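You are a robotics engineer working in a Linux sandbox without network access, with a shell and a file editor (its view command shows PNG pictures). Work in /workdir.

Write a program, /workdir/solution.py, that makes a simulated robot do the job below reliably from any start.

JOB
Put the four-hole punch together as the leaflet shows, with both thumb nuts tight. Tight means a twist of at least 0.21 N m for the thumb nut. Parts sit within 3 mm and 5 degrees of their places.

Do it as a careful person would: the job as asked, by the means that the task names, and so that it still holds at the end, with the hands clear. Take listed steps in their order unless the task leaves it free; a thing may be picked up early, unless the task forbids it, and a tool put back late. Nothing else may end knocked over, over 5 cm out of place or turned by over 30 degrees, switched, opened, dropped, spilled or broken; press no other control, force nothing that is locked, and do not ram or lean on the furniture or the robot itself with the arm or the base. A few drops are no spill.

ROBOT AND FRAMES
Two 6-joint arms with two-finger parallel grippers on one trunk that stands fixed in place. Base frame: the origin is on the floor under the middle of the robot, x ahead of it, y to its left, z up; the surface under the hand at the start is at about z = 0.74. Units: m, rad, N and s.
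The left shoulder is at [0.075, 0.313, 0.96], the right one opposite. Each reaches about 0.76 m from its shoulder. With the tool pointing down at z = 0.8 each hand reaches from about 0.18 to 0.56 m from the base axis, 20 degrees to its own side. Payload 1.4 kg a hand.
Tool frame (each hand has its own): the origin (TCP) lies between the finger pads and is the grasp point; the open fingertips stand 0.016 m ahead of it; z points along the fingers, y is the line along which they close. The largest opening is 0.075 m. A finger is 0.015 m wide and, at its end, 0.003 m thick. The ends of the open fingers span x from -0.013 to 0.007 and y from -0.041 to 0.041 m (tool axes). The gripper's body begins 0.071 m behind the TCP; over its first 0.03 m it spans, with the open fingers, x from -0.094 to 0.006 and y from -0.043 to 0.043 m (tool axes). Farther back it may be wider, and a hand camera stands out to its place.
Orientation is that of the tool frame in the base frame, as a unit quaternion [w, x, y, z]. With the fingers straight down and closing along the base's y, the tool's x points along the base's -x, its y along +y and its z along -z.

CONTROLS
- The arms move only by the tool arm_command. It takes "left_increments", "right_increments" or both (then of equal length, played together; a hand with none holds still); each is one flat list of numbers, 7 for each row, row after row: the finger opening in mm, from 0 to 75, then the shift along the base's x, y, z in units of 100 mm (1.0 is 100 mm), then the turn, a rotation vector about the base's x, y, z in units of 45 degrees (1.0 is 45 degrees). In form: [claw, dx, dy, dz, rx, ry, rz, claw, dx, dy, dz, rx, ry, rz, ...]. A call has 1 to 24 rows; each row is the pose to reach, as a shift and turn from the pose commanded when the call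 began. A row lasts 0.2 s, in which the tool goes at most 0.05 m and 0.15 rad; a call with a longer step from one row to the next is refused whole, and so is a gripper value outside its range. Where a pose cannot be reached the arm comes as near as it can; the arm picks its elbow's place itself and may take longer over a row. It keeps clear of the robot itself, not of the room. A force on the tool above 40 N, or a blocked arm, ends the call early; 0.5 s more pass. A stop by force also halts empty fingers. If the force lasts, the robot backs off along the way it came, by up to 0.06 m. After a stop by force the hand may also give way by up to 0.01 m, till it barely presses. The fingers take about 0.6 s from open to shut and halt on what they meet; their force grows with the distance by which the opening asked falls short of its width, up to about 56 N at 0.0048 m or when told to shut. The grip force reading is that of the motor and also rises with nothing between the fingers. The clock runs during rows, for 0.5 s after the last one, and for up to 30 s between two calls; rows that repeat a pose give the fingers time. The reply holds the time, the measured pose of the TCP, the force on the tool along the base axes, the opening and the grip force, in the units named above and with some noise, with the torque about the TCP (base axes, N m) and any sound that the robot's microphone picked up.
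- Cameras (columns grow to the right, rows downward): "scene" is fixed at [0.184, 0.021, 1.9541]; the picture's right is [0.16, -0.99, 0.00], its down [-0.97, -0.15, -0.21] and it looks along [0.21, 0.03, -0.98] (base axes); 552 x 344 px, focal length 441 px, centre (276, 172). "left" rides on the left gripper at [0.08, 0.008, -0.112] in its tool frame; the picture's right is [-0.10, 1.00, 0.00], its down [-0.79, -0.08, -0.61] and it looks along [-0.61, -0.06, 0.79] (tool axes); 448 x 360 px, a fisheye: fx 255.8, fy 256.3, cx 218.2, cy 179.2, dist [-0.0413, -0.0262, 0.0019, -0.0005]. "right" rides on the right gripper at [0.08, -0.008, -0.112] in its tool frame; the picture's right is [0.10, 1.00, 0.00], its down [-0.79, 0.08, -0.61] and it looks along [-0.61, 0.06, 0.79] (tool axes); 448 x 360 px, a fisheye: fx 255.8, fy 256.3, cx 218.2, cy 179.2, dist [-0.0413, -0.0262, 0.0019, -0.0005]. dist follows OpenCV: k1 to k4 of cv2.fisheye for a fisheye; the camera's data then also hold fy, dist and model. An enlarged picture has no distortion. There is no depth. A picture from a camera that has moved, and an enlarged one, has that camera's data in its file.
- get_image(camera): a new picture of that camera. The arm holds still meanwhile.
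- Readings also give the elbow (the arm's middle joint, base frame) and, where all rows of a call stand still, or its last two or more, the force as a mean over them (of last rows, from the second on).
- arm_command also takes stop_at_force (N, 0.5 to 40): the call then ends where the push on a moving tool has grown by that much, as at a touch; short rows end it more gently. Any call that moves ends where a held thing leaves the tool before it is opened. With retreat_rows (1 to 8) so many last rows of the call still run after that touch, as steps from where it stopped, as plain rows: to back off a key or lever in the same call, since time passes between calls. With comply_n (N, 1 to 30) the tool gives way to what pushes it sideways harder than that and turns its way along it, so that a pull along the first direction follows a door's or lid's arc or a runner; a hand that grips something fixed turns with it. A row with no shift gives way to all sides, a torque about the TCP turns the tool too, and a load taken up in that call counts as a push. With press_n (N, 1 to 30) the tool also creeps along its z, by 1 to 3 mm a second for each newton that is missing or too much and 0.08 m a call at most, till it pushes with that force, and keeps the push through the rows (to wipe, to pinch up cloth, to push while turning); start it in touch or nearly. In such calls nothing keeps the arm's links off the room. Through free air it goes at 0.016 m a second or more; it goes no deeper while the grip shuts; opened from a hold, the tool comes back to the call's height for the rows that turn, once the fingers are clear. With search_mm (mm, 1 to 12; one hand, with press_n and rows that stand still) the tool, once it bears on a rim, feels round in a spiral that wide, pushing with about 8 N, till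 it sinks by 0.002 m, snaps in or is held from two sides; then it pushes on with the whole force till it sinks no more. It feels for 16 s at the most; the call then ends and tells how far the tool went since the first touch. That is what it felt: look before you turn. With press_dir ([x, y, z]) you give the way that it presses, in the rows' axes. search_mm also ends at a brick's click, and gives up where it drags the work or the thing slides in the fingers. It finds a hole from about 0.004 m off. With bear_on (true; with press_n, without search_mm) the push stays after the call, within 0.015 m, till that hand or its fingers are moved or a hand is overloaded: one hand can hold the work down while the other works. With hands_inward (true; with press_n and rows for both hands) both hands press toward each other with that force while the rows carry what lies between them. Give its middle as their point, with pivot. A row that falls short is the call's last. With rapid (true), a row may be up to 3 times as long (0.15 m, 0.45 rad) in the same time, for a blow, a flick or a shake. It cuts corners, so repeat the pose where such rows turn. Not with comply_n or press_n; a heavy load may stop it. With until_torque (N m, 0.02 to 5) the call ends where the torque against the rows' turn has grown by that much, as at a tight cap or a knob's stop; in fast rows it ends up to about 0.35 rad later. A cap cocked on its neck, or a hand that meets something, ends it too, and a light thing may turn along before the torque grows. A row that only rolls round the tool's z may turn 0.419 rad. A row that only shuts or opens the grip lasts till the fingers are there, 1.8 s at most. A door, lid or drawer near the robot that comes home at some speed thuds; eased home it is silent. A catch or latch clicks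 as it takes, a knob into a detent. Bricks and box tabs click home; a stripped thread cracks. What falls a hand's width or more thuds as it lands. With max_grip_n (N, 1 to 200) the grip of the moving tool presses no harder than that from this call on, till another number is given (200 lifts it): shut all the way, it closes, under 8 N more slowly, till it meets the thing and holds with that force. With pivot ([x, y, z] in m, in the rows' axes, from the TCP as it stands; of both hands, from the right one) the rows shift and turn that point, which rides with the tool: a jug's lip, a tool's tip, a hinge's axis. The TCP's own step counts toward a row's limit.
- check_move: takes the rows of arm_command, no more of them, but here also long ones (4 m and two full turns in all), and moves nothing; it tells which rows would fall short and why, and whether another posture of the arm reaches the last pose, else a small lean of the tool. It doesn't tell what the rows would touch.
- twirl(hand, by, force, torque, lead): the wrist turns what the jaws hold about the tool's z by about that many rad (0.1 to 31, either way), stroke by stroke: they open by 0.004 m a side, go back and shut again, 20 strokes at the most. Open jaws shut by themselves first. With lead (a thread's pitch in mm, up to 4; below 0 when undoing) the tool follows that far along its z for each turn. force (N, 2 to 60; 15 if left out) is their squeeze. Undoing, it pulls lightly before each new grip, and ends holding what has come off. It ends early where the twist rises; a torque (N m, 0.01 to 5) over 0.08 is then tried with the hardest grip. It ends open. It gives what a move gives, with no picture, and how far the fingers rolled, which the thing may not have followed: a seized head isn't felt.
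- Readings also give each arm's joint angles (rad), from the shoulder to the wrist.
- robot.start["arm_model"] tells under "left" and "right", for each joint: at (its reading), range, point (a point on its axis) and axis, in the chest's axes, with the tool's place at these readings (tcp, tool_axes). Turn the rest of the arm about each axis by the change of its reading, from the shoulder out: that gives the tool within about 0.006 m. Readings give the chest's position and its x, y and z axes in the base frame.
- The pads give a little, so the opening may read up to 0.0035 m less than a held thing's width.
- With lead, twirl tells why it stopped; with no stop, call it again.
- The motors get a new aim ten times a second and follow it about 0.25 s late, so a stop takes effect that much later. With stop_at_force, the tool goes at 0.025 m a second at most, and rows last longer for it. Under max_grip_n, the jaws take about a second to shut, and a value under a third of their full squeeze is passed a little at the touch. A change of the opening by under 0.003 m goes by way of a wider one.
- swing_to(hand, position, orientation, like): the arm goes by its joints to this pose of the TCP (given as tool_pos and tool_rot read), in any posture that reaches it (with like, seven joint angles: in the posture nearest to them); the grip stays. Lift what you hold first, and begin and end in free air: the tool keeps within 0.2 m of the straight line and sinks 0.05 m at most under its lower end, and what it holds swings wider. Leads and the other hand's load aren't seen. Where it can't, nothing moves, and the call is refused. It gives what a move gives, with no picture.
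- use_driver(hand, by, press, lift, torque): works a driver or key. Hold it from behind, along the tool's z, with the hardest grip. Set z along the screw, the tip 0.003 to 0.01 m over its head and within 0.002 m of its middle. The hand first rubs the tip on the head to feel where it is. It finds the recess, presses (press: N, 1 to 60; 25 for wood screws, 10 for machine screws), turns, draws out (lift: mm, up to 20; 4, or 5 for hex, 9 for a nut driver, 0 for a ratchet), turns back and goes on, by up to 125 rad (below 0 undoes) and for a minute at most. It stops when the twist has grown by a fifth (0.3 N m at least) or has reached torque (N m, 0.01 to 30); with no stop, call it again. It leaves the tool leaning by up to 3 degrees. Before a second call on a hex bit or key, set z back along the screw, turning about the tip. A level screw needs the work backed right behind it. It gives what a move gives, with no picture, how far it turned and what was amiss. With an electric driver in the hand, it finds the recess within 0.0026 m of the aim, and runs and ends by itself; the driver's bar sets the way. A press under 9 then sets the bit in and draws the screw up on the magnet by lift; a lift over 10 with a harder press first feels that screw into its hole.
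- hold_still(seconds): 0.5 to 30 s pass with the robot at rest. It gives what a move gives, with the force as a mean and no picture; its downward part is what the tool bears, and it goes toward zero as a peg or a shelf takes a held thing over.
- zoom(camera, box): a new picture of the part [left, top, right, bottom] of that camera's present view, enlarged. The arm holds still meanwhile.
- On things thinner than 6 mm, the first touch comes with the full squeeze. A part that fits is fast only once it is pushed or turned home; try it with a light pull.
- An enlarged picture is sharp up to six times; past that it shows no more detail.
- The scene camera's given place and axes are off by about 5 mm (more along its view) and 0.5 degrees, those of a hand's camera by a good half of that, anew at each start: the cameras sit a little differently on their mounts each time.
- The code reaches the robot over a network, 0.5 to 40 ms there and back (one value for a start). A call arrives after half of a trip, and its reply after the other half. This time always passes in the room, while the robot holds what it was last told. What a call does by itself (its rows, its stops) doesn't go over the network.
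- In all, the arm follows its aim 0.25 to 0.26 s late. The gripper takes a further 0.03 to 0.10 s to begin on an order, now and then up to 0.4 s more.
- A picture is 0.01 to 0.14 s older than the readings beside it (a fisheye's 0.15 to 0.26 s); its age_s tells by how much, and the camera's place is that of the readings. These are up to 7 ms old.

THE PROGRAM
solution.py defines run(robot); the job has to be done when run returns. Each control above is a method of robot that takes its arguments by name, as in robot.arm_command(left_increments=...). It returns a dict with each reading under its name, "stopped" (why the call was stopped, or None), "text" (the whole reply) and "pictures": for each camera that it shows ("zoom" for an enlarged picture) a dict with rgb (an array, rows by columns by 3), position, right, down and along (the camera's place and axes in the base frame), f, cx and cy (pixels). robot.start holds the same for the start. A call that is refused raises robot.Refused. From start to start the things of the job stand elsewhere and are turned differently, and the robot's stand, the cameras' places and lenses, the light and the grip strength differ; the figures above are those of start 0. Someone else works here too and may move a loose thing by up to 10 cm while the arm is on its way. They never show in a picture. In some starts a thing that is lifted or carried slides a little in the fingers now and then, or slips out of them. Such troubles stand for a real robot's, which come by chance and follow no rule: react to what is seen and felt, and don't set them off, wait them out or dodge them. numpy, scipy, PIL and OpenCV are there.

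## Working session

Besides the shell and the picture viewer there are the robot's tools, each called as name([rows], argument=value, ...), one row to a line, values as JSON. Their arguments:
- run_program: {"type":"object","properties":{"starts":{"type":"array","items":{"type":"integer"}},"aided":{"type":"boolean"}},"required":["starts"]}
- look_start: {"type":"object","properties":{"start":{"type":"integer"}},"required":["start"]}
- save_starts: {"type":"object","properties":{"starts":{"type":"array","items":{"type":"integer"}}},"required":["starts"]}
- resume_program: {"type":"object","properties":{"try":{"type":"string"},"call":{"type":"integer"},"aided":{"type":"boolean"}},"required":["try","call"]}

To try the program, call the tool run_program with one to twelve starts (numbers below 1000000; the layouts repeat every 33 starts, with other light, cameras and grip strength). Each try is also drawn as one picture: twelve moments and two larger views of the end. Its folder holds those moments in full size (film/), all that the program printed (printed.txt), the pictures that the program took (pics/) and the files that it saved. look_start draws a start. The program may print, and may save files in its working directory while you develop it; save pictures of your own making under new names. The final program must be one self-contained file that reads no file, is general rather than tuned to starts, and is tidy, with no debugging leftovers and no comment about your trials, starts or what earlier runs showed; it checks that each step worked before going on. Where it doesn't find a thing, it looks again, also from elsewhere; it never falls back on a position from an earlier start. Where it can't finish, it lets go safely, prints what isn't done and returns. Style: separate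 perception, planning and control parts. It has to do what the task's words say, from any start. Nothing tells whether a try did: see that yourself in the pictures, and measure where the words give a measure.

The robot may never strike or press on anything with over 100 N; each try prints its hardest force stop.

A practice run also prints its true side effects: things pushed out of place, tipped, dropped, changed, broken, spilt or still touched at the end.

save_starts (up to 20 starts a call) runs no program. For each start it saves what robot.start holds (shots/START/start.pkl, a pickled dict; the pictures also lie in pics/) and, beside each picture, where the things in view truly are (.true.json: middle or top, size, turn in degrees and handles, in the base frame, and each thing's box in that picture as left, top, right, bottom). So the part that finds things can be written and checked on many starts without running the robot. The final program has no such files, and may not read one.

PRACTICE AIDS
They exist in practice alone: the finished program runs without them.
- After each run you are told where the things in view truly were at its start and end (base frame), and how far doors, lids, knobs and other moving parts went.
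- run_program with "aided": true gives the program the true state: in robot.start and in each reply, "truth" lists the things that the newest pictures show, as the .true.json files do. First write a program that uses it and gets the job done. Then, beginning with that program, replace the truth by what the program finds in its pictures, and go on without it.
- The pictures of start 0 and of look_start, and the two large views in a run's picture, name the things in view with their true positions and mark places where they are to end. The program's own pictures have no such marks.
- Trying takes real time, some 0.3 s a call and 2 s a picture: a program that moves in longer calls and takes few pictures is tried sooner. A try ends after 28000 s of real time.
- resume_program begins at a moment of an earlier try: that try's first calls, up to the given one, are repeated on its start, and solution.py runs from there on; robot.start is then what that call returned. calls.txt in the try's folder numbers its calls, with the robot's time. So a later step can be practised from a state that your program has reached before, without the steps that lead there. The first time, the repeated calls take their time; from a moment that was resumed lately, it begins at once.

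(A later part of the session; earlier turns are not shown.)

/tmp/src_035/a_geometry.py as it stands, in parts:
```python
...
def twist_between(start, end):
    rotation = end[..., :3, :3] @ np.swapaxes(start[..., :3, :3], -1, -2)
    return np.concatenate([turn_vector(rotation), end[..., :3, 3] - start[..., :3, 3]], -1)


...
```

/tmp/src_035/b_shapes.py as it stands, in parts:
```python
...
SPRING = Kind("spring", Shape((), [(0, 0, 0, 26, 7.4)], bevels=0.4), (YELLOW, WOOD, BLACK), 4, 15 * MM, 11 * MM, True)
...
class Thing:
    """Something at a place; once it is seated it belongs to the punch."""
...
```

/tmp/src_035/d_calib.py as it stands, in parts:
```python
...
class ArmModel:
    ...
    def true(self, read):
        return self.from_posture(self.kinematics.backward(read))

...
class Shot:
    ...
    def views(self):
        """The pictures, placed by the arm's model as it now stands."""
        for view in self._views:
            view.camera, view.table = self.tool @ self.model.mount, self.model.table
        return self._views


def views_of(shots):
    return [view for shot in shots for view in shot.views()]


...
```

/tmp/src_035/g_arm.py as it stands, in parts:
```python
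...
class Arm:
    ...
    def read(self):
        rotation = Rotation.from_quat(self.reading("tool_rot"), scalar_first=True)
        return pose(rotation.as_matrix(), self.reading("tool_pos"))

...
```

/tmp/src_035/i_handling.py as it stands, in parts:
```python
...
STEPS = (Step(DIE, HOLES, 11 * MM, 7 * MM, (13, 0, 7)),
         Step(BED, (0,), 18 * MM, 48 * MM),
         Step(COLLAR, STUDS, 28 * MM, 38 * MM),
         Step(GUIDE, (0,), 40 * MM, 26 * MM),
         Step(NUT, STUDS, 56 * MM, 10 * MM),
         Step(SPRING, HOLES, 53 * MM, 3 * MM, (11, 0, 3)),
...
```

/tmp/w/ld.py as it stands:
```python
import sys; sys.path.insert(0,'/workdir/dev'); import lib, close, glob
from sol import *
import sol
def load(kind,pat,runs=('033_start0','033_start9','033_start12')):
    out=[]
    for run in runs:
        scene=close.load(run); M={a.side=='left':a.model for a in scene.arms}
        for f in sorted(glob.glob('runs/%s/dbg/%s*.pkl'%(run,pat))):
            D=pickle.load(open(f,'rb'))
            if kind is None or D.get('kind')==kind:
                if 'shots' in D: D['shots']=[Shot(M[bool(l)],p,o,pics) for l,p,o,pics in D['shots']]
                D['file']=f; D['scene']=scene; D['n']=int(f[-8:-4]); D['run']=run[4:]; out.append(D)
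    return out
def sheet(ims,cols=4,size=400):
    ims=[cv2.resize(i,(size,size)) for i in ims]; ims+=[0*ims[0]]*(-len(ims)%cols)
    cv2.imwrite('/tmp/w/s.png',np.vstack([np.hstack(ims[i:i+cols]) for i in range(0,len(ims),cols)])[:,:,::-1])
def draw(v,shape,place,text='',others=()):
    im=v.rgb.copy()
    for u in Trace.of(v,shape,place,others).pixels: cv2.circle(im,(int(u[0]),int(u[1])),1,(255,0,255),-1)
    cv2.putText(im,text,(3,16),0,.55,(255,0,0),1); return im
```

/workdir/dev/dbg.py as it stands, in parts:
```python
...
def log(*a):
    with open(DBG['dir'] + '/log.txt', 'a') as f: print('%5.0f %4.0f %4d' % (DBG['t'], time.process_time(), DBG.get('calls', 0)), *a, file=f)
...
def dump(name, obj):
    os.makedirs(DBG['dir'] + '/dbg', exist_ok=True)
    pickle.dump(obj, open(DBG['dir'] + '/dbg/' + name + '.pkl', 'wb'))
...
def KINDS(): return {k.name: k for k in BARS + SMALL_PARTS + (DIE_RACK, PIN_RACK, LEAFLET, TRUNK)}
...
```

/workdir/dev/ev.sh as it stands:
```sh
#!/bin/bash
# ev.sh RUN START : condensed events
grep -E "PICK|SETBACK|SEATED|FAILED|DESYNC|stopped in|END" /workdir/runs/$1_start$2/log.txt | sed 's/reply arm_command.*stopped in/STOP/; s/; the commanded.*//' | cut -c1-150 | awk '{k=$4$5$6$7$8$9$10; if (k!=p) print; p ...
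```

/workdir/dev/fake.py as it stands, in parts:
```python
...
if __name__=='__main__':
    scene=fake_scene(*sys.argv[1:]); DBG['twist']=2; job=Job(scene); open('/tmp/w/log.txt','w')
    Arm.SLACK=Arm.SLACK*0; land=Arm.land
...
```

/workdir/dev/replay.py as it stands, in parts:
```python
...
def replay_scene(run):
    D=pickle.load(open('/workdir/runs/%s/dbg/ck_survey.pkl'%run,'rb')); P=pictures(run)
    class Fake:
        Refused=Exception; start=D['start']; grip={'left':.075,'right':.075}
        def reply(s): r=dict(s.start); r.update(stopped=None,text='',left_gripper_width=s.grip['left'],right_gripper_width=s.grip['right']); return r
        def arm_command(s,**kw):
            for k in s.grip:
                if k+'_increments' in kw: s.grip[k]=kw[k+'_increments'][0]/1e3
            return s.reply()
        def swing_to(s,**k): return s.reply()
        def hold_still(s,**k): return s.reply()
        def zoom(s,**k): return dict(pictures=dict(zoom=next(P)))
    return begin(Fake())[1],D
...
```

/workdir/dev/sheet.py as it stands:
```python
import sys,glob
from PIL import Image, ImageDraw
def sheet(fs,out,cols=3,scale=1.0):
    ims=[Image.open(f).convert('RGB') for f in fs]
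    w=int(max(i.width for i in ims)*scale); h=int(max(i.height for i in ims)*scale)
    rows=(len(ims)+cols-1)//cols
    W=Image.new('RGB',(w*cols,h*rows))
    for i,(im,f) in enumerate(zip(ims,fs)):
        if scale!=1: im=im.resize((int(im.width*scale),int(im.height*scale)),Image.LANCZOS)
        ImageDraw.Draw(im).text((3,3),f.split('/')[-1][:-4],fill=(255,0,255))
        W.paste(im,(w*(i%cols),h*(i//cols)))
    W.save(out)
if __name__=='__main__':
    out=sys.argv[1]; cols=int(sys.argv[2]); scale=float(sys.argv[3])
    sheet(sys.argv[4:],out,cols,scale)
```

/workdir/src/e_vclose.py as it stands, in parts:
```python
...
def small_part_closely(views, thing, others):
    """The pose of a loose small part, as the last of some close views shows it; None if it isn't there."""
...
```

```bash
cd /workdir; cat > /tmp/w/tp.py <<'E'
exec(open('/tmp/w/ld.py').read())
import time,re
ims=[]
for run in sys.argv[2:]:
    S=pickle.load(open('runs/%s/dbg/ck_survey.pkl'%run,'rb')); big=[Thing(KINDS()[n],p,s) for n,p,s in S['things'] if not KINDS()[n].small]
    for D in load(None,'pre',[run]):
        kind=KINDS()[D['kind']]
        if not kind.small: continue
        order=[s.kind for s in STEPS]; gone=order[:order.index(kind)]
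        others=[t for t in big if t.kind not in gone]
        thing=Thing(kind,D['place']); views=views_of(D['shots']); t=time.process_time()
        open('/tmp/w/log.txt','w'); p=small_part_closely(views,thing,others); t=time.process_time()-t
        L=open('/tmp/w/log.txt').read().strip().split('\n')
        tw=None if p is None else twist_between(thing.place,p)
        if p is None or (len(L)>1 and kind is not SPRING) or np.linalg.norm(tw[:3])>0.2 or t>3:
            print(run[4:],D['n'],kind.name,'t%.0f ->'%np.degrees(thing.tilt),None if p is None else ('t%.0f'%np.degrees(Thing(kind,p).tilt),(Thing(kind,p).bulk-thing.bulk)*1e3),'%.1fs'%t,len(L),'|'.join(l[22:] for l in L[:3] if 'close' in l))
            ims.append(draw(views[-1],kind.shape,thing.place if p is None else p,'%s %d %s'%(run[9:],D['n'],'NONE' if p is None else '')))
pickle.dump(ims,open('/tmp/w/ims%s.pkl'%sys.argv[1],'wb'))
E
export OMP_NUM_THREADS=1; mkdir -p /tmp/w2; (python3 /tmp/w/tp.py a 035_start{1,2,3,4,6,7} > /tmp/w/oa.txt 2>&1 & sed 's#/tmp/w/log.txt#/tmp/w2/log.txt#g' /tmp/w/tp.py > /tmp/w/tp2.py; WDIR=/tmp/w2 python3 /tmp/w/tp2.py b 035_start{8,10,11,14,16,17} > /tmp/w/ob.txt 2>&1; wait); cat /tmp/w/oa.txt /tmp/w/ob.txt | sed 's/array//' | cut -c1-200
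```

```text
start1 16 die t0 -> None 1.4s 1 
start1 87 thumb nut t136 -> ('t40', ([-0.8, -2.9, -3.6])) 4.0s 9 t133 473 c0.64 e0.64 fit 0.73|e 2 t40 592 c0.80 e0.75 fit 0.79|e 2 t142 430 c0.60 e0.59 fit 0.67
start1 90 thumb nut t90 -> None 0.4s 1 
start1 92 thumb nut t180 -> ('t90', ([-5.1,  2.8,  9.3])) 2.8s 6 t180 227 c0.19 e0.47 fit 0.34|e 2 t90 608 c0.90 e0.76 fit 0.82|e 2 t90 602 c0.90 e0.76 fit 0.81
start1 94 thumb nut t0 -> ('t90', ([-1.3,  7.7,  5.5])) 3.5s 2 t0 380 c0.43 e0.43 fit 0.38|e 2 t90 729 c0.95 e0.74 fit 0.84
start1 95 thumb nut t180 -> ('t91', ([-0.8,  5.1,  8.3])) 3.8s 9 t180 350 c0.54 e0.37 fit 0.23|e 2 t89 598 c0.93 e0.75 fit 0.74|e 2 t85 558 c0.77 e0.65 fit 0.43
start1 97 thumb nut t180 -> ('t91', ([-2.1,  3.6,  3.4])) 3.2s 4 t90 589 c0.98 e0.78 fit 0.81|e 2 t90 582 c0.98 e0.78 fit 0.82|e 2 t86 357 c0.70 e0.57 fit 0.37
start1 99 thumb nut t0 -> ('t88', ([0.2, 4.9, 8.2])) 3.6s 9 t0 223 c0.20 e0.45 fit 0.38|e 2 t88 671 c0.88 e0.78 fit 0.83|e 2 t91 550 c0.79 e0.68 fit 0.69
start1 100 thumb nut t180 -> ('t90', ([ 2.7, -6.1,  8.9])) 4.6s 9 t179 346 c0.53 e0.38 fit 0.30|e 2 t91 590 c0.93 e0.74 fit 0.76|e 2 t90 508 c0.77 e0.63 fit 0.73
start2 23 die t85 -> ('t89', ([-2. , -3.5, -0.4])) 1.9s 9 t87 369 c0.63 e0.70 fit 0.63|e 2 t89 362 c0.57 e0.71 fit 0.67|e 2 t0 264 c0.55 e0.49 fit 0.34
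start2 93 thumb nut t17 -> ('t32', ([-1.1, -0.3,  2.6])) 0.3s 1 t29 1017 c0.90 e0.73 fit 0.79
start2 94 thumb nut t30 -> ('t36', ([ 2.3,  4.2, -1.3])) 2.0s 9 t36 404 c0.45 e0.72 fit 0.90|e 2 t36 498 c0.43 e0.72 fit 0.90|e 2 t0 462 c0.29 e0.63 fit 0.47
start2 95 thumb nut t0 -> None 0.6s 6 t0 906 c0.88 e0.66 fit 0.47|e 2 t0 912 c0.88 e0.67 fit 0.45|e 2 t180 744 c0.91 e0.47 fit 0.32
start2 121 spring t0 -> ('t0', ([ 0.6, -0.7,  1.5])) 3.2s 1 t1 343 c0.93 e0.84 fit 0.87
start2 128 spring t0 -> ('t0', ([-2.7, -1.1,  1.2])) 3.6s 1 t1 341 c0.65 e0.76 fit 0.86
start3 88 spring t0 -> None 5.0s 10 t1 96 c0.28 e0.43 fit 0.00|e 2 t1 96 c0.28 e0.43 fit 0.00|e 2 t86 42 c0.16 e0.23 fit 0.00
start4 124 pin t0 -> ('t1', ([2.8, 0.3, 1.2])) 0.4s 2 t1 408 c0.66 e0.72 fit 0.65|e 2 t1 399 c0.63 e0.71 fit 0.74
start6 25 die t0 -> None 2.2s 1 t0 85 c0.33 e0.32 fit 0.00
start6 27 die t84 -> ('t88', ([ 3.3, -2. , -3.2])) 2.2s 3 t82 195 c0.24 e0.65 fit 0.66|e 2 t87 192 c0.23 e0.67 fit 0.75|e 2 t0 88 c0.20 e0.39 fit 0.33
start6 28 die t82 -> ('t93', ([ 9. ,  3.1, -1.9])) 0.3s 1 t93 391 c0.39 e0.67 fit 0.74
start6 29 die t93 -> ('t89', ([ 3.9, -3.9, -1.6])) 5.3s 9 t89 307 c0.54 e0.62 fit 0.71|e 2 t87 336 c0.51 e0.63 fit 0.70|e 2 t91 325 c0.51 e0.61 fit 0.67
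start6 30 die t89 -> ('t93', ([ 5.2, -1.1,  1.9])) 4.3s 2 t89 387 c0.44 e0.65 fit 0.71|e 2 t96 368 c0.42 e0.66 fit 0.78
start6 33 die t90 -> ('t88', ([-4.7,  1.7,  0.9])) 3.0s 7 t88 308 c0.58 e0.62 fit 0.64|e 2 t89 277 c0.58 e0.61 fit 0.60|e 2 t0 203 c0.55 e0.42 fit 0.41
start7 4 die t0 -> None 0.4s 1 
start7 13 die t0 -> ('t0', ([ 5.7,  0.6, -1. ])) 3.5s 2 t0 86 c0.29 e0.32 fit 0.96|e 2 t0 86 c0.29 e0.32 fit 0.96
start7 22 die t0 -> ('t0', ([ 4.1, -1.1, -1.5])) 3.0s 1 t0 314 c0.44 e0.62 fit 0.96
start7 24 die t115 -> None 4.2s 1 
start7 26 die t0 -> None 1.4s 3 t94 164 c0.46 e0.36 fit 0.42|e 1 t94 155 c0.46 e0.35 fit 0.38|e 1 t180 143 c0.36 e0.40 fit 0.52
start7 45 die t90 -> ('t90', ([ 0.5,  1.6, -1.4])) 2.3s 5 t91 220 c0.22 e0.60 fit 0.88|e 2 t91 183 c0.23 e0.62 fit 0.91|e 2 t91 179 c0.23 e0.62 fit 0.93
start7 106 thumb nut t0 -> None 1.0s 1 
start7 147 pin t0 -> ('t1', ([ 4.1,  0.2, -3.1])) 0.8s 2 t1 298 c0.37 e0.63 fit 0.66|e 2 t0 295 c0.35 e0.64 fit 0.68
start8 194 pin t0 -> ('t1', ([ 1.6, -0.6, -1.2])) 0.4s 2 t0 208 c0.12 e0.57 fit 0.70|e 2 t0 210 c0.13 e0.57 fit 0.71
start10 124 pin t0 -> ('t0', ([ 2.4, -0. ,  0.6])) 0.3s 2 t0 370 c0.54 e0.70 fit 0.70|e 2 t0 370 c0.54 e0.70 fit 0.70
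start10 145 spring t83 -> ('t90', ([-0.2,  2.5, -0.7])) 3.8s 8 t82 263 c0.56 e0.71 fit 0.61|e 2 t82 272 c0.61 e0.72 fit 0.61|e 2 t98 228 c0.56 e0.71 fit 0.60
start10 154 spring t26 -> ('t1', ([-1.2,  3.5, -2.7])) 1.3s 2 t26 325 c0.77 e0.51 fit 0.63|e 2 t0 298 c0.75 e0.83 fit 0.66
start10 181 pin t8 -> ('t8', ([-1.9, -2.9, -1.8])) 0.5s 2 t8 476 c0.83 e0.57 fit 0.70|e 2 t1 418 c0.81 e0.54 fit 0.47
start10 193 pin t110 -> None 0.4s 1 
start10 201 pin t11 -> ('t7', ([-4.1,  1. ,  0.5])) 0.5s 2 t7 407 c0.59 e0.72 fit 0.60|e 2 t0 371 c0.59 e0.63 fit 0.54
start10 203 pin t84 -> None 0.6s 1 
start11 95 thumb nut t0 -> ('t1', ([18.7,  2.3,  1.6])) 4.8s 13 t1 126 c0.62 e0.47 fit 0.19|e 2 t0 328 c0.67 e0.55 fit 0.26|e 2 t180 310 c0.60 e0.42 fit 0.26
start11 144 pin t0 -> ('t1', ([-0.4,  0.9, -0.3])) 0.6s 2 t1 412 c0.64 e0.74 fit 0.67|e 2 t0 413 c0.64 e0.74 fit 0.72
start14 191 pin t0 -> ('t1', ([ 0.1,  2.4, -2.9])) 1.8s 2 t1 108 c0.26 e0.42 fit 0.82|e 2 t1 108 c0.26 e0.42 fit 0.81
start16 23 die t113 -> ('t100', ([ 4.5, -1.9,  2.4])) 0.3s 1 t104 318 c0.43 e0.63 fit 0.75
start17 59 collar t1 -> None 0.3s 1 
start17 72 collar t0 -> None 0.4s 1 
start17 73 collar t0 -> None 0.3s 1 
```

```bash
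cd /workdir; python3 dev/sheet.py /tmp/w/a.png 3 0.55 runs/035_start2/dbg/009{3,4,5}_pre.jpg runs/035_start17/dbg/00{5,6,7}*_pre.jpg runs/035_start11/dbg/009{4,5}_pre.jpg; dev/ev.sh 035 17 | tail -32
```

```text
   65   43  108 PICK die left [319.1 537.1 750.3] tilt 0 cost 0.6 pitch 0 elbow 1.55 final
  141   45  134 PICK die left [458.7  95.7 750.4] tilt 0 cost 0.8 pitch 0 elbow 1.14 final
  177   47  157 PICK die left [612.1 346.1 748.6] tilt 0 cost 2.4 pitch 7 elbow 0.58 final
  226   48  183 PICK die left [604.3  93.8 748.5] tilt 0 cost 4.0 pitch 30 elbow 0.84 final
  261   50  206 PICK paper bed left [452.8 289.  749.2] tilt 0 cost 0.8 pitch 8 elbow 1.50 final
  266   50  210 SETBACK the paper bed has gone from its place
  298   74  262 SETBACK no paper bed is within reach
  351  102  311 PICK paper bed left [515.9 298.3 749.6] tilt 2 cost 0.9 pitch 2 elbow 0.85 final
  446  105  352 PICK collar left [712.2 363.6 745.8] tilt 0 cost 9.5 pitch 45 elbow 0.73 final
  499  106  377 PICK collar left [784.  345.4 745.9] tilt 0 cost 11.0 pitch 60 elbow 0.68 rake
  520  108  387 PICK collar left [747.  337.6 743.8] tilt 1 cost 61.6 pitch 55 elbow 0.72 rake
  524  108  391 SETBACK the collar has gone from its place
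  559  111  443 PICK collar left [775.3 343.2 745.6] tilt 0 cost 5.5 pitch 60 elbow 0.37 rake
  581  112  453 SETBACK no collar is within reach
  611  114  502 PICK collar left [754.4 354.3 745.3] tilt 0 cost 8.5 pitch 53 elbow 0.58 relay
  626  114  509 SETBACK the fingers missed the collar
  660  117  561 PICK collar left [810.9 393.1 745.6] tilt 0 cost 113.0 pitch 60 elbow 0.29 rake
  682  118  571 SETBACK no collar is within reach
  712  121  620 PICK collar left [809.8 391.1 746. ] tilt 0 cost 76.3 pitch 60 elbow 0.32 rake
  734  122  630 SETBACK no collar is within reach
  764  124  679 PICK collar left [808.9 393.9 745.4] tilt 0 cost 74.8 pitch 60 elbow 0.33 rake
  786  125  689 SETBACK no collar is within reach
  816  128  738 PICK collar left [806.8 393.6 745.8] tilt 0 cost 71.9 pitch 60 elbow 0.38 rake
  839  129  748 PICK collar left [768.9 402.7 743.4] tilt 0 cost 69.6 pitch 60 elbow 0.78 rake
  857  130  758 PICK collar left [728.9 402.7 743.4] tilt 0 cost 69.4 pitch 45 elbow 0.77 rake
  861  131  762 SETBACK the collar has gone from its place
  894  133  814 PICK collar left [805.2 393.6 745.6] tilt 0 cost 25.3 pitch 60 elbow 0.39 rake
  916  134  824 FAILED a part can't be brought to its seat
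  923  134  826 END peak 321
```

View /tmp/w/a.png

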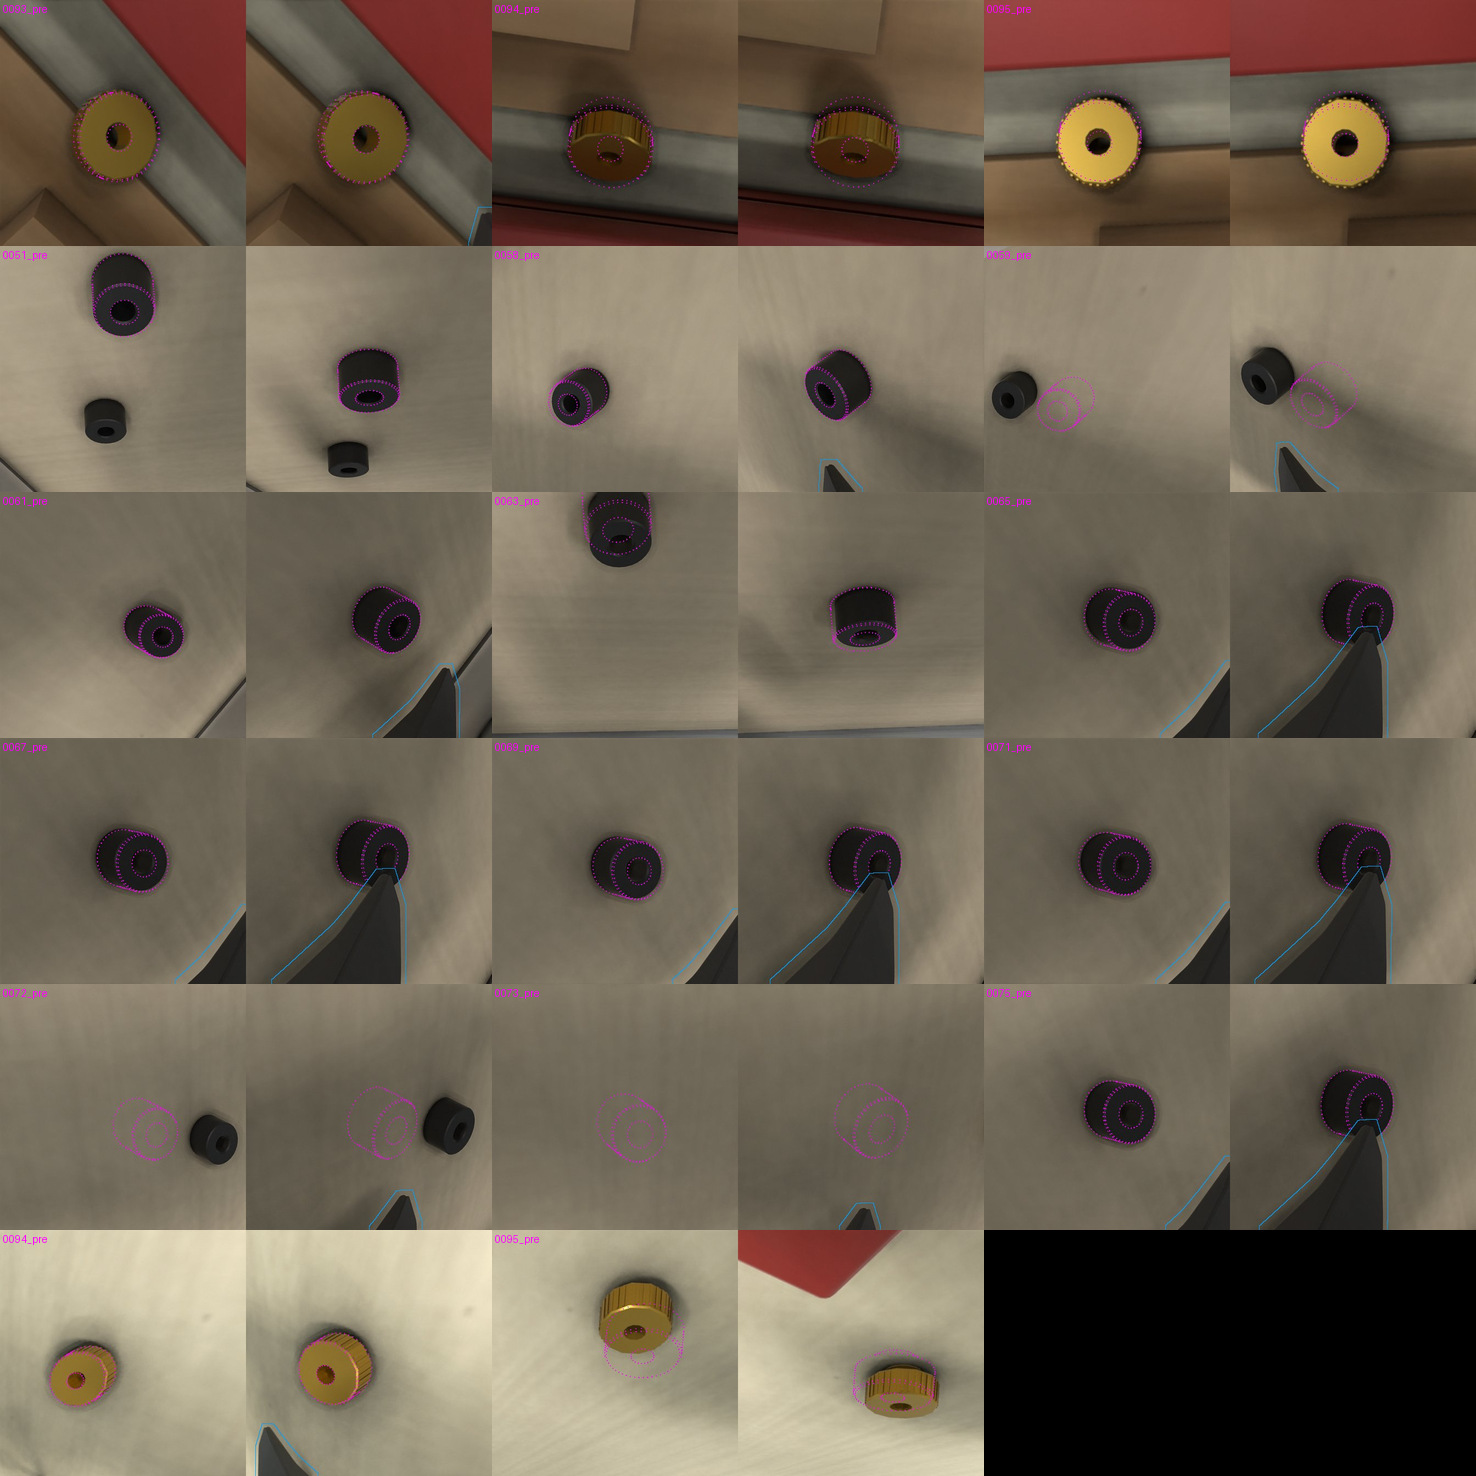

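```bash
cd /workdir; awk '$3>=352 && $3<=640' runs/035_start17/log.txt | grep -E "PICK|close| fit |delta|closed|held|found|raked|LAG" | cut -c1-200; awk '$3>=455 && $3<=500' runs/035_start11/log.txt | grep -E "PICK|close| fit |delta|closed|held|found|raked|LAG" | cut -c1-200 ; grep -h "errors" runs/035_start17/log.txt
```

```text
  446  105  352 PICK collar left [712.2 363.6 745.8] tilt 0 cost 9.5 pitch 45 elbow 0.73 final
  452  105  356  close 676 c0.84 e0.68 [ 0.   0.   0.  -6.1]
  452  105  356  fit 0.90 [-1.2 10.   0.1  3.2  0.3 -2.9]
  452  105  356  delta [ 4.9  0.2  0.   1.8 -0.1 -2.6] truth [713. 364. 746.] tilt 0 yaw -26.0 err [ 1.  -0.5 -2.8]
  459  105  359  closed 0.0207 57.9 miss [ 1.  -3.4  1.5  0.5  0.6  2.1]
  461  105  361  held [ 2.5 -0.  12.2] [ 0.8 -0.6 -3.   0.1 -0.   0.5] 0.99 truth [712. 364. 772.] tilt 0 yaw -27.0 err [ 1.7 -1.5 -2.3]
  466  105  363  held [ 2.6 -0.  12.7] [ 0.1 -0.2 -0.3 -0.2  0.   0.3] 0.98 truth [340. -98. 824.] tilt 1 yaw -88.0 err [-1.2 -2.1  3.6]
  499  106  377 PICK collar left [784.  345.4 745.9] tilt 0 cost 11.0 pitch 60 elbow 0.68 rake
  507  106  381  close 695 c0.91 e0.68 [4.6 0.  0.  0. ]
  507  106  381  fit 0.86 [ 0.8  1.  -0.   1.5  0.9 -1.7]
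  507  106  381  delta [-7.5  5.7 -0.   2.3 -0.9 -2. ] truth [785. 346. 746.] tilt 0 yaw -164.0 err [ 1.3 -1.4 -2.2]
  517  106  385  raked [-44.3  -7.8  -0. ] [ 1.5  6.4 -4.8 -0.1 -2.  -2.2] [2.7, 0.2, -0.6]
  520  108  387 PICK collar left [747.  337.6 743.8] tilt 1 cost 61.6 pitch 55 elbow 0.72 rake
  524  108  391  close -435 c-0.41 e0.07 [-4.4 -4.4 -5.7 -5.7]
  559  110  443 found collar [775.3 343.2 745.6] tilt 0 truth [776. 344. 746.] tilt 0 yaw -163.0 err [-0.7 -0.8 -0.4]
  559  111  443 PICK collar left [775.3 343.2 745.6] tilt 0 cost 5.5 pitch 60 elbow 0.37 rake
  568  111  447  close 727 c0.89 e0.67 [ 0.  -4.4 -5.8  0. ]
  568  111  447  fit 0.83 [ 0.4  1.9  0.   0.4 -1.3 -2.6]
  568  111  447  delta [ 3.2  2.4  0.   3.1  1.6 -3.1] truth [776. 344. 746.] tilt 0 yaw -163.0 err [ 2.5  0.8 -3.5]
  578  111  451  raked [-39.   22.5  -0. ] [  4.4 -23.5  -4.2   2.8  -0.7   4.9] [2.7, 0.0, -1.0]
  611  114  502 found collar [754.4 354.3 745.3] tilt 0 truth [755. 356. 746.] tilt 0 yaw -163.0 err [-0.6 -1.7 -0.7]
  611  114  502 PICK collar left [754.4 354.3 745.3] tilt 0 cost 8.5 pitch 53 elbow 0.58 relay
  617  114  504 LAG [  3.2  28.8 -40.5  16.1   2.   -3.9] elbow 0.48
  619  114  506  close 553 c0.82 e0.61 [  6.4   6.4   0.  -12.3]
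  619  114  506  fit 0.40 [-3.  -1.5  0.  -3.5 -0.5 -0.6]
  619  114  506  delta [-9.2 -0.1 -0.  -7.1 -0.1 -0.7] truth [755. 356. 746.] tilt 0 yaw -163.0 err [-7.7 -1.8 -1.4]
  626  114  509  closed 0.0003 44.5 miss [-0.4  8.2  0.5 -3.5 -0.2 -2.3]
  660  116  561 found collar [810.9 393.1 745.6] tilt 0 truth [812. 393. 746.] tilt 0 yaw 24.0 err [-1.1  0.1 -0.4]
  660  117  561 PICK collar left [810.9 393.1 745.6] tilt 0 cost 113.0 pitch 60 elbow 0.29 rake
  668  117  563 LAG [  4.6 -15.7  53.2 -34.3  -8.6  -4.9] elbow 0.40
  669  117  565  close 584 c0.80 e0.63 [ 0.   0.  -6.5  0. ]
  669  117  565  fit 0.85 [ 0.3  3.9  0.   0.5 -1.2 -3. ]
  669  117  565  delta [ 5.7  5.2  0.   2.8  0.4 -2.7] truth [812. 393. 746.] tilt 0 yaw 24.0 err [ 1.8  0.5 -3. ]
  679  117  569  raked [-44.3   7.8  -0. ] [-3.5  4.9  1.5 -0.5  1.3 -3.3] [1.4, 0.1, -1.4]
  710  118  616 LAG [  4.4 -14.7  33.1  -9.3  -3.2  -1.3] elbow 0.50
  712  120  620 found collar [809.8 391.1 746. ] tilt 0 truth [811. 393. 746.] tilt 0 yaw 24.0 err [-1.2 -1.9 -0. ]
  712  121  620 PICK collar left [809.8 391.1 746. ] tilt 0 cost 76.3 pitch 60 elbow 0.32 rake
  721  121  624  close 620 c0.84 e0.66 [-5.8  0.  -6.5  0. ]
  721  121  624  fit 0.87 [-1.1  2.9  0.   0.9 -1.7 -2.7]
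  721  121  624  delta [ 5.8  5.6  0.   3.7  1.5 -3.4] truth [811. 393. 746.] tilt 0 yaw 24.0 err [ 2.5 -0.5 -3.5]
  731  121  628  raked [-44.3   7.8  -0. ] [-4.   6.5 -0.4 -1.6  1.5 -4. ] [2.0, -0.1, -1.2]
  750   42  457 LAG [-15.4 -29.3  36.8 -22.7  21.4   9.6] elbow 1.26
  754   42  459 LAG [-21.5 -17.9  41.6 -44.4  22.4  -6.8] elbow 1.93
  754   44  459 PICK thumb nut right [ 722.  -524.6  746.6] tilt 0 cost 3.1 pitch 55 elbow 0.54 rake
  758   44  461 LAG [-16.2 -31.7  90.4 -62.5  25.1   3.4] elbow 0.53
  760   44  463 LAG [-14.9 -14.8  70.4 -58.1  23.8   2.8] elbow 0.57
  760   44  463  close 1096 c0.95 e0.73 [ 0.  -4.1  0.  -5.2]
  760   44  463  fit 0.87 [-7.6  8.2 -0.   1.7  0.2 -1.7]
  760   44  463  delta [-1.4  6.6 -0.   2.6 -3.  -2.8] no truth
  770   44  467  raked [-45.  -0.  -0.] [-22.   -6.3  -9.2   7.3   2.    7.8] [0.5, 0.7, -0.7]
  773   45  469 PICK thumb nut right [ 684.6 -527.6  743.9] tilt 0 cost 16.2 pitch 53 elbow 0.40 relay
  779   45  472 LAG [  0.4 -31.4  28.  -33.4  -2.3  -0.3] elbow 0.32
  781   45  474  close 126 c0.62 e0.47 [ 11.6 -34.7  18.1  12.1]
  781   46  474  fit 0.20 [ 1.9  2.4 -0.   2.3 -1.   0.2]
  781   46  474  delta [ 4.8  0.8 -0.   8.2 10.4  2.9] no truth
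  790   46  477  closed 0.0003 41.6 miss [ 1.5  6.4  0.6  0.8 -0.9  0.7]
   65   43  108 errors [ -0.6  -1.9   3.1  42.4 -18.8 -16.4  19.8  13.7  17.4  11.4   3.5  -3.9   1.7  -4.9   1.1   0.9  -1.2  -2.2]
   65   43  108 errors [  1.   -0.9   6.2  35.7 -38.2  54.3  25.9  13.6  14.9   7.7   6.9  -1.7   4.5  -3.8  -1.5   0.7   0.7  -0.6]
```

```bash
cd /workdir; dev/ev.sh 035 16 | tail -32; awk '$3>=440' runs/035_start16/log.txt | grep -E "nut (landed|turned|pulled|felt|h )|held|ref " | cut -c1-170 | sed -n 1,45p; grep "thing base" runs/03[45]*/log.txt | cut -c6-18,43-100; python3 - <<'E'
import json,numpy as np,pickle
for s in range(20):
    T=json.load(open('shots/%d/pics/000_scene.true.json'%s)); T=T if isinstance(T,list) else T.get('things',T)
    for t in T:
        if t['name']=='punch base':
            y=np.radians(t['yaw']); c=np.array(t['centre'][:2])+13e-3*np.array([-np.sin(y),np.cos(y)]); a=np.array([np.cos(y),np.sin(y)])*.158
            print(s,t['yaw'],((c-a)*1e3).round(),((c+a)*1e3).round())
E
```

```text
  907   94  549 PICK thumb nut right [ 395.7 -714.2  750.9] tilt 0 cost 12.8 pitch 0 elbow 0.61 final
  923   95  558 SETBACK the thumb nut can't be turned as it is held
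  941   95  568 PICK thumb nut right [350.   -0.  746.5] tilt 0 cost 11.9 pitch 0 elbow 1.36 final
 1036   96  613 SETBACK the thumb nut doesn't take on its thread
 1080  100  671 PICK thumb nut right [350.   -0.  746.5] tilt 0 cost 11.9 pitch 0 elbow 1.36 final
 1099  100  680 SETBACK the thumb nut can't be turned as it is held
 1112  101  689 PICK thumb nut right [350.   -0.  746.5] tilt 0 cost 11.9 pitch 0 elbow 1.36 final
 1124  101  698 SETBACK the thumb nut can't be turned as it is held
 1137  102  707 PICK thumb nut right [350.   -0.  746.5] tilt 0 cost 11.9 pitch 0 elbow 1.36 final
 1149  103  716 SETBACK the thumb nut can't be turned as it is held
 1162  103  725 PICK thumb nut right [350.   -0.  746.5] tilt 0 cost 11.9 pitch 0 elbow 1.36 final
 1175  104  734 SETBACK the thumb nut can't be turned as it is held
 1188  104  743 PICK thumb nut right [350.   -0.  746.5] tilt 0 cost 11.9 pitch 0 elbow 1.36 final
 1200  105  752 SETBACK the thumb nut can't be turned as it is held
 1213  106  761 PICK thumb nut right [350.   -0.  746.5] tilt 0 cost 11.9 pitch 0 elbow 1.36 final
 1226  106  770 SETBACK the thumb nut can't be turned as it is held
 1239  107  779 PICK thumb nut right [350.   -0.  746.5] tilt 0 cost 11.9 pitch 0 elbow 1.36 final
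 1252  107  788 SETBACK the thumb nut can't be turned as it is held
 1269  108  797 PICK thumb nut right [350.    0.  746.5] tilt 0 cost 11.9 pitch 0 elbow 1.36 final
 1286  109  806 SETBACK the thumb nut can't be turned as it is held
 1299  110  815 PICK thumb nut right [350.    0.  746.5] tilt 0 cost 11.9 pitch 0 elbow 1.36 final
 1312  110  824 SETBACK the thumb nut can't be turned as it is held
 1325  111  833 PICK thumb nut right [350.    0.  746.5] tilt 0 cost 11.9 pitch 0 elbow 1.36 final
 1338  112  842 SETBACK the thumb nut can't be turned as it is held
 1351  112  851 PICK thumb nut right [350.    0.  746.5] tilt 0 cost 11.9 pitch 0 elbow 1.36 final
 1363  113  860 SETBACK the thumb nut can't be turned as it is held
 1376  113  869 PICK thumb nut right [350.    0.  746.5] tilt 0 cost 11.9 pitch 0 elbow 1.36 final
 1388  114  878 SETBACK the thumb nut can't be turned as it is held
 1401  114  887 PICK thumb nut right [350.    0.  746.5] tilt 0 cost 11.9 pitch 0 elbow 1.36 final
 1414  115  896 SETBACK the thumb nut can't be turned as it is held
 1414  115  896 FAILED the thumb nut can't be turned as it is held
 1434  115  907 END peak 215
  691   90  441  held [-0.6 -0.  10.2] [-0.4 -3.9 -0.1 -0.3  0.2  0.4] 0.96 no truth
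  698   90  444  ref 0.78 3971 [ 7.5  1.  -4.  -0.9 -1.1  1.6] sd [2.3 2.8 1.9 0.1 0.3 0.5]
  701   90  446  held [-0.9  0.2 10.6] [-0.6 -7.5  2.8 -0.2  0.1  2.8] 0.98 no truth
  701   90  447  ref 1.00 746 [ 3.3 -0.6  4.1  0.2  1.3 -0.1] sd [3.7 3.9 1.3 2.  0.4 0.4]
  707   90  450  held [-1.1  0.2 13.4] [-0.5  2.9 -1.5  0.1  0.1 -0.2] 0.99 no truth
  710   91  452  held [-1.   0.3 13.2] [-0.7 -7.9 -0.2  0.1 -0.  -0.3] 0.99 no truth
  715   91  454  held [-0.8  0.3 12.9] [ -0.2 -44.3   1.5  -0.5  -0.    0.1] 1.00 no truth
  721   91  456  held [-1.   0.3 13. ] [ -0.3 -22.3   0.6  -0.2  -0.1   0. ] 1.00 no truth
  723   91  458  held [-1.   0.2 13. ] [-0.4 -1.2 -0.   0.  -0.  -0.1] 1.00 no truth
  728   91  462  ref 0.88 1394 [ 5.2  7.1  3.3 -0.8 -0.2 -0.1] sd [3.6 3.9 1.1 6.8 1.2 0.4]
  731   91  464  ref 0.70 2594 [ 8.  -9.5  1.6  3.  -0.2  0.2] sd [4.3 2.8 3.2 0.3 0.4 0.4]
  746   92  473  held [-0.8 -0.  11.9] [ 1.  -2.9  0.  -1.1  0.2  1. ] 0.87 no truth
  752   92  475  held [-2.   0.2 12.9] [ -1.4 -11.1  -0.1  -0.4   0.1   0.4] 0.80 no truth
  752   92  476  ref 0.68 2099 [-2.9  1.3  7.5  0.   2.3 -0.7] sd [2.  2.9 0.8 0.2 0.1 0.6]
  758   92  478   nut landed open 26.3 grip 54.5 moment [0.08, -0.07, 0.06] tcp [ 0.4 -1.  25.2] yaw -52.4
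  766   92  480   nut turned 18 open 26.5 grip 54.3 moment [-0.07, -0.05, 0.06] tcp [-0.5 -0.4 24.8] yaw 72.6
  768   92  481   nut pulled open 26.5 grip 53.7 moment [0.02, -0.14, 0.01] tcp [-0.3 -2.8 26. ] yaw 72.2
  769   92  482   nut h 3.8
  905   93  547  ref 0.59 1835 [ -5.6  -1.6 -10.3   0.3  -1.9   1.7] sd [1.4 1.9 0.9 0.1 0.1 0.3]
  907   93  549  ref 0.75 1250 [ 1.2  3.3  0.9  1.2  0.6 -1.1] sd [2.5 2.3 2.5 0.2 0.3 0.4]
  923   95  558  held [-0.4 -0.  11.3] [ 2.  -5.2 -0.  -1.6  0.3  3.6] 0.89 no truth
  923   95  558 SETBACK the thumb nut can't be turned as it is held
  926   95  560  held [-2.   0.2 14.9] [-0.9 -0.1 -0.  -0.1 -0.   0.1] 0.86 no truth
  934   95  563  held [-2.   0.2 15.1] [ 1.9 -0.1  0.   0.2  0.  -0.4] 0.84 no truth
  954   96  577  held [ 0.2 -0.  14.3] [  1.5 -12.4   0.1  -0.4   0.2  -1.2] 0.90 no truth
  958   96  579  held [-0.1  0.3 13.1] [-0.5 -5.  -0.  -0.4  0.   0.5] 0.85 no truth
  958   96  580  ref 0.69 1890 [-1.6  7.9 -0.9  0.6  1.4  2.7] sd [1.9 2.  1.  0.1 0.1 0.3]
  964   96  582   nut landed open 26.2 grip 55.2 moment [0.04, 0.0, -0.02] tcp [-0.7 -0.2 27.5] yaw -133.3
  967   96  583   nut turned 7 open 26.2 grip 55.0 moment [-0.01, 0.07, 0.03] tcp [-0.9  0.6 27.7] yaw 151.3
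  969   96  584   nut pulled open 26.2 grip 54.7 moment [0.01, -0.01, -0.02] tcp [-0.5  0.7 37.7] yaw 151.9
  974   96  587  held [-0.5  0.3 13.6] [ 0.4 -0.5  0.  -0.   0.   0.1] 0.87 no truth
  974   96  588  ref 0.68 1885 [-0.9  3.6  5.5 -1.   0.5  0.4] sd [1.9 2.  1.1 0.1 0.2 0.3]
  980   96  590   nut landed open 26.2 grip 54.9 moment [0.0, -0.06, -0.02] tcp [ 0.1  0.7 27.1] yaw -138.2
  985   96  591   nut felt open 26.2 grip 54.8 moment [0.0, 0.01, -0.03] tcp [-3.4 -1.1 27.5] yaw -138.2
  988   96  592   nut turned 6 open 26.2 grip 54.9 moment [0.03, 0.09, 0.03] tcp [-0.2  1.9 27.4] yaw 151.5
  990   96  593   nut pulled open 26.2 grip 55.0 moment [0.04, -0.03, 0.01] tcp [ 0.3  1.9 38.4] yaw 152.0
  994   96  596  held [-0.5  0.3 13.7] [-0.1 -1.9 -0.  -0.2  0.   0.2] 0.86 no truth
  994   96  597  ref 0.69 1965 [-1.  -0.1 -0.6  0.3 -0.1  0.2] sd [1.8 2.  1.  0.1 0.1 0.3]
 1000   96  599   nut landed open 26.2 grip 54.6 moment [0.05, 0.0, -0.06] tcp [-1.9 -1.9 27.2] yaw -133.5
 1006   96  600   nut felt open 26.2 grip 54.6 moment [-0.02, -0.01, -0.01] tcp [-4.4 -2.6 29.2] yaw -133.3
 1009   96  601   nut turned 7 open 26.2 grip 54.8 moment [0.0, -0.03, 0.02] tcp [-2.9 -1.5 26.9] yaw 151.3
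 1010   96  602   nut pulled open 26.2 grip 54.7 moment [0.0, -0.07, 0.04] tcp [-1.1 -0.8 37.4] yaw 152.0
 1015   96  605  held [-0.6  0.3 14. ] [-1.8  4.5 -0.1  0.2  0.1 -0.3] 0.87 no truth
 1015   96  606  ref 0.65 1819 [ 1.  -0.4 -0.5  0.2  0.  -0.2] sd [1.9 2.1 1.1 0.1 0.2 0.3]
 1021   96  608   nut landed open 26.2 grip 55.4 moment [0.04, 0.02, 0.02] tcp [-3.5 -2.4 27.4] yaw -138.2
034_start0/loing base [465.   47.5 773. ] yaw -90 tilt 0
034_start5/loing base [443.3  48.6 773. ] yaw -96 tilt 0
035_start1/loing base [ 355.4 -170.6  773. ] yaw 148 tilt 0
035_start10/lhing base [365.9  53.1 773. ] yaw -90 tilt 0
035_start11/lhing base [ 469.1 -155.5  773. ] yaw -88 tilt 0
035_start14/lhing base [371.4  55.1 773. ] yaw -92 tilt 0
035_start16/lhing base [ 378.1 -211.2  773. ] yaw 170 tilt 0
035_start17/lhing base [345.2  54.5 773. ] yaw -98 tilt 0
035_start2/loing base [448.4 -29.9 773. ] yaw -89 tilt 0
035_start3/loing base [418.4  22.2 773. ] yaw -90 tilt 0
035_start4/loing base [463.4 -65.3 773. ] yaw -90 tilt 0
035_start6/loing base [455.6  28.  773. ] yaw 82 tilt 0
035_start7/loing base [486.5  40.2 773. ] yaw -83 tilt 0
035_start8/loing base [538.2 -41.1 773. ] yaw 101 tilt 0
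0 -90.0 [478. 208.] [ 478. -108.]
1 148.0 [ 481. -267.] [213. -99.]
2 -89.0 [458. 127.] [ 464. -189.]
3 -91.0 [434. 180.] [ 428. -136.]
4 -90.0 [476.  91.] [ 476. -225.]
5 -95.0 [470. 205.] [ 442. -110.]
6 81.0 [ 416. -127.] [466. 185.]
7 -83.0 [480. 203.] [ 518. -110.]
8 101.0 [ 554. -199.] [494. 112.]
9 -90.0 [478. 108.] [ 478. -208.]
10 -90.0 [378. 208.] [ 378. -108.]
11 -88.0 [477.   3.] [ 489. -312.]
12 -92.0 [475. 156.] [ 463. -159.]
13 -89.0 [454.  -1.] [ 460. -317.]
14 -92.0 [390. 212.] [ 378. -103.]
15 -89.0 [479.  97.] [ 485. -219.]
16 170.0 [ 531. -256.] [ 220. -201.]
17 -98.0 [381. 209.] [ 337. -104.]
18 -90.0 [478.  78.] [ 478. -238.]
19 -91.0 [486. 202.] [ 480. -114.]
```

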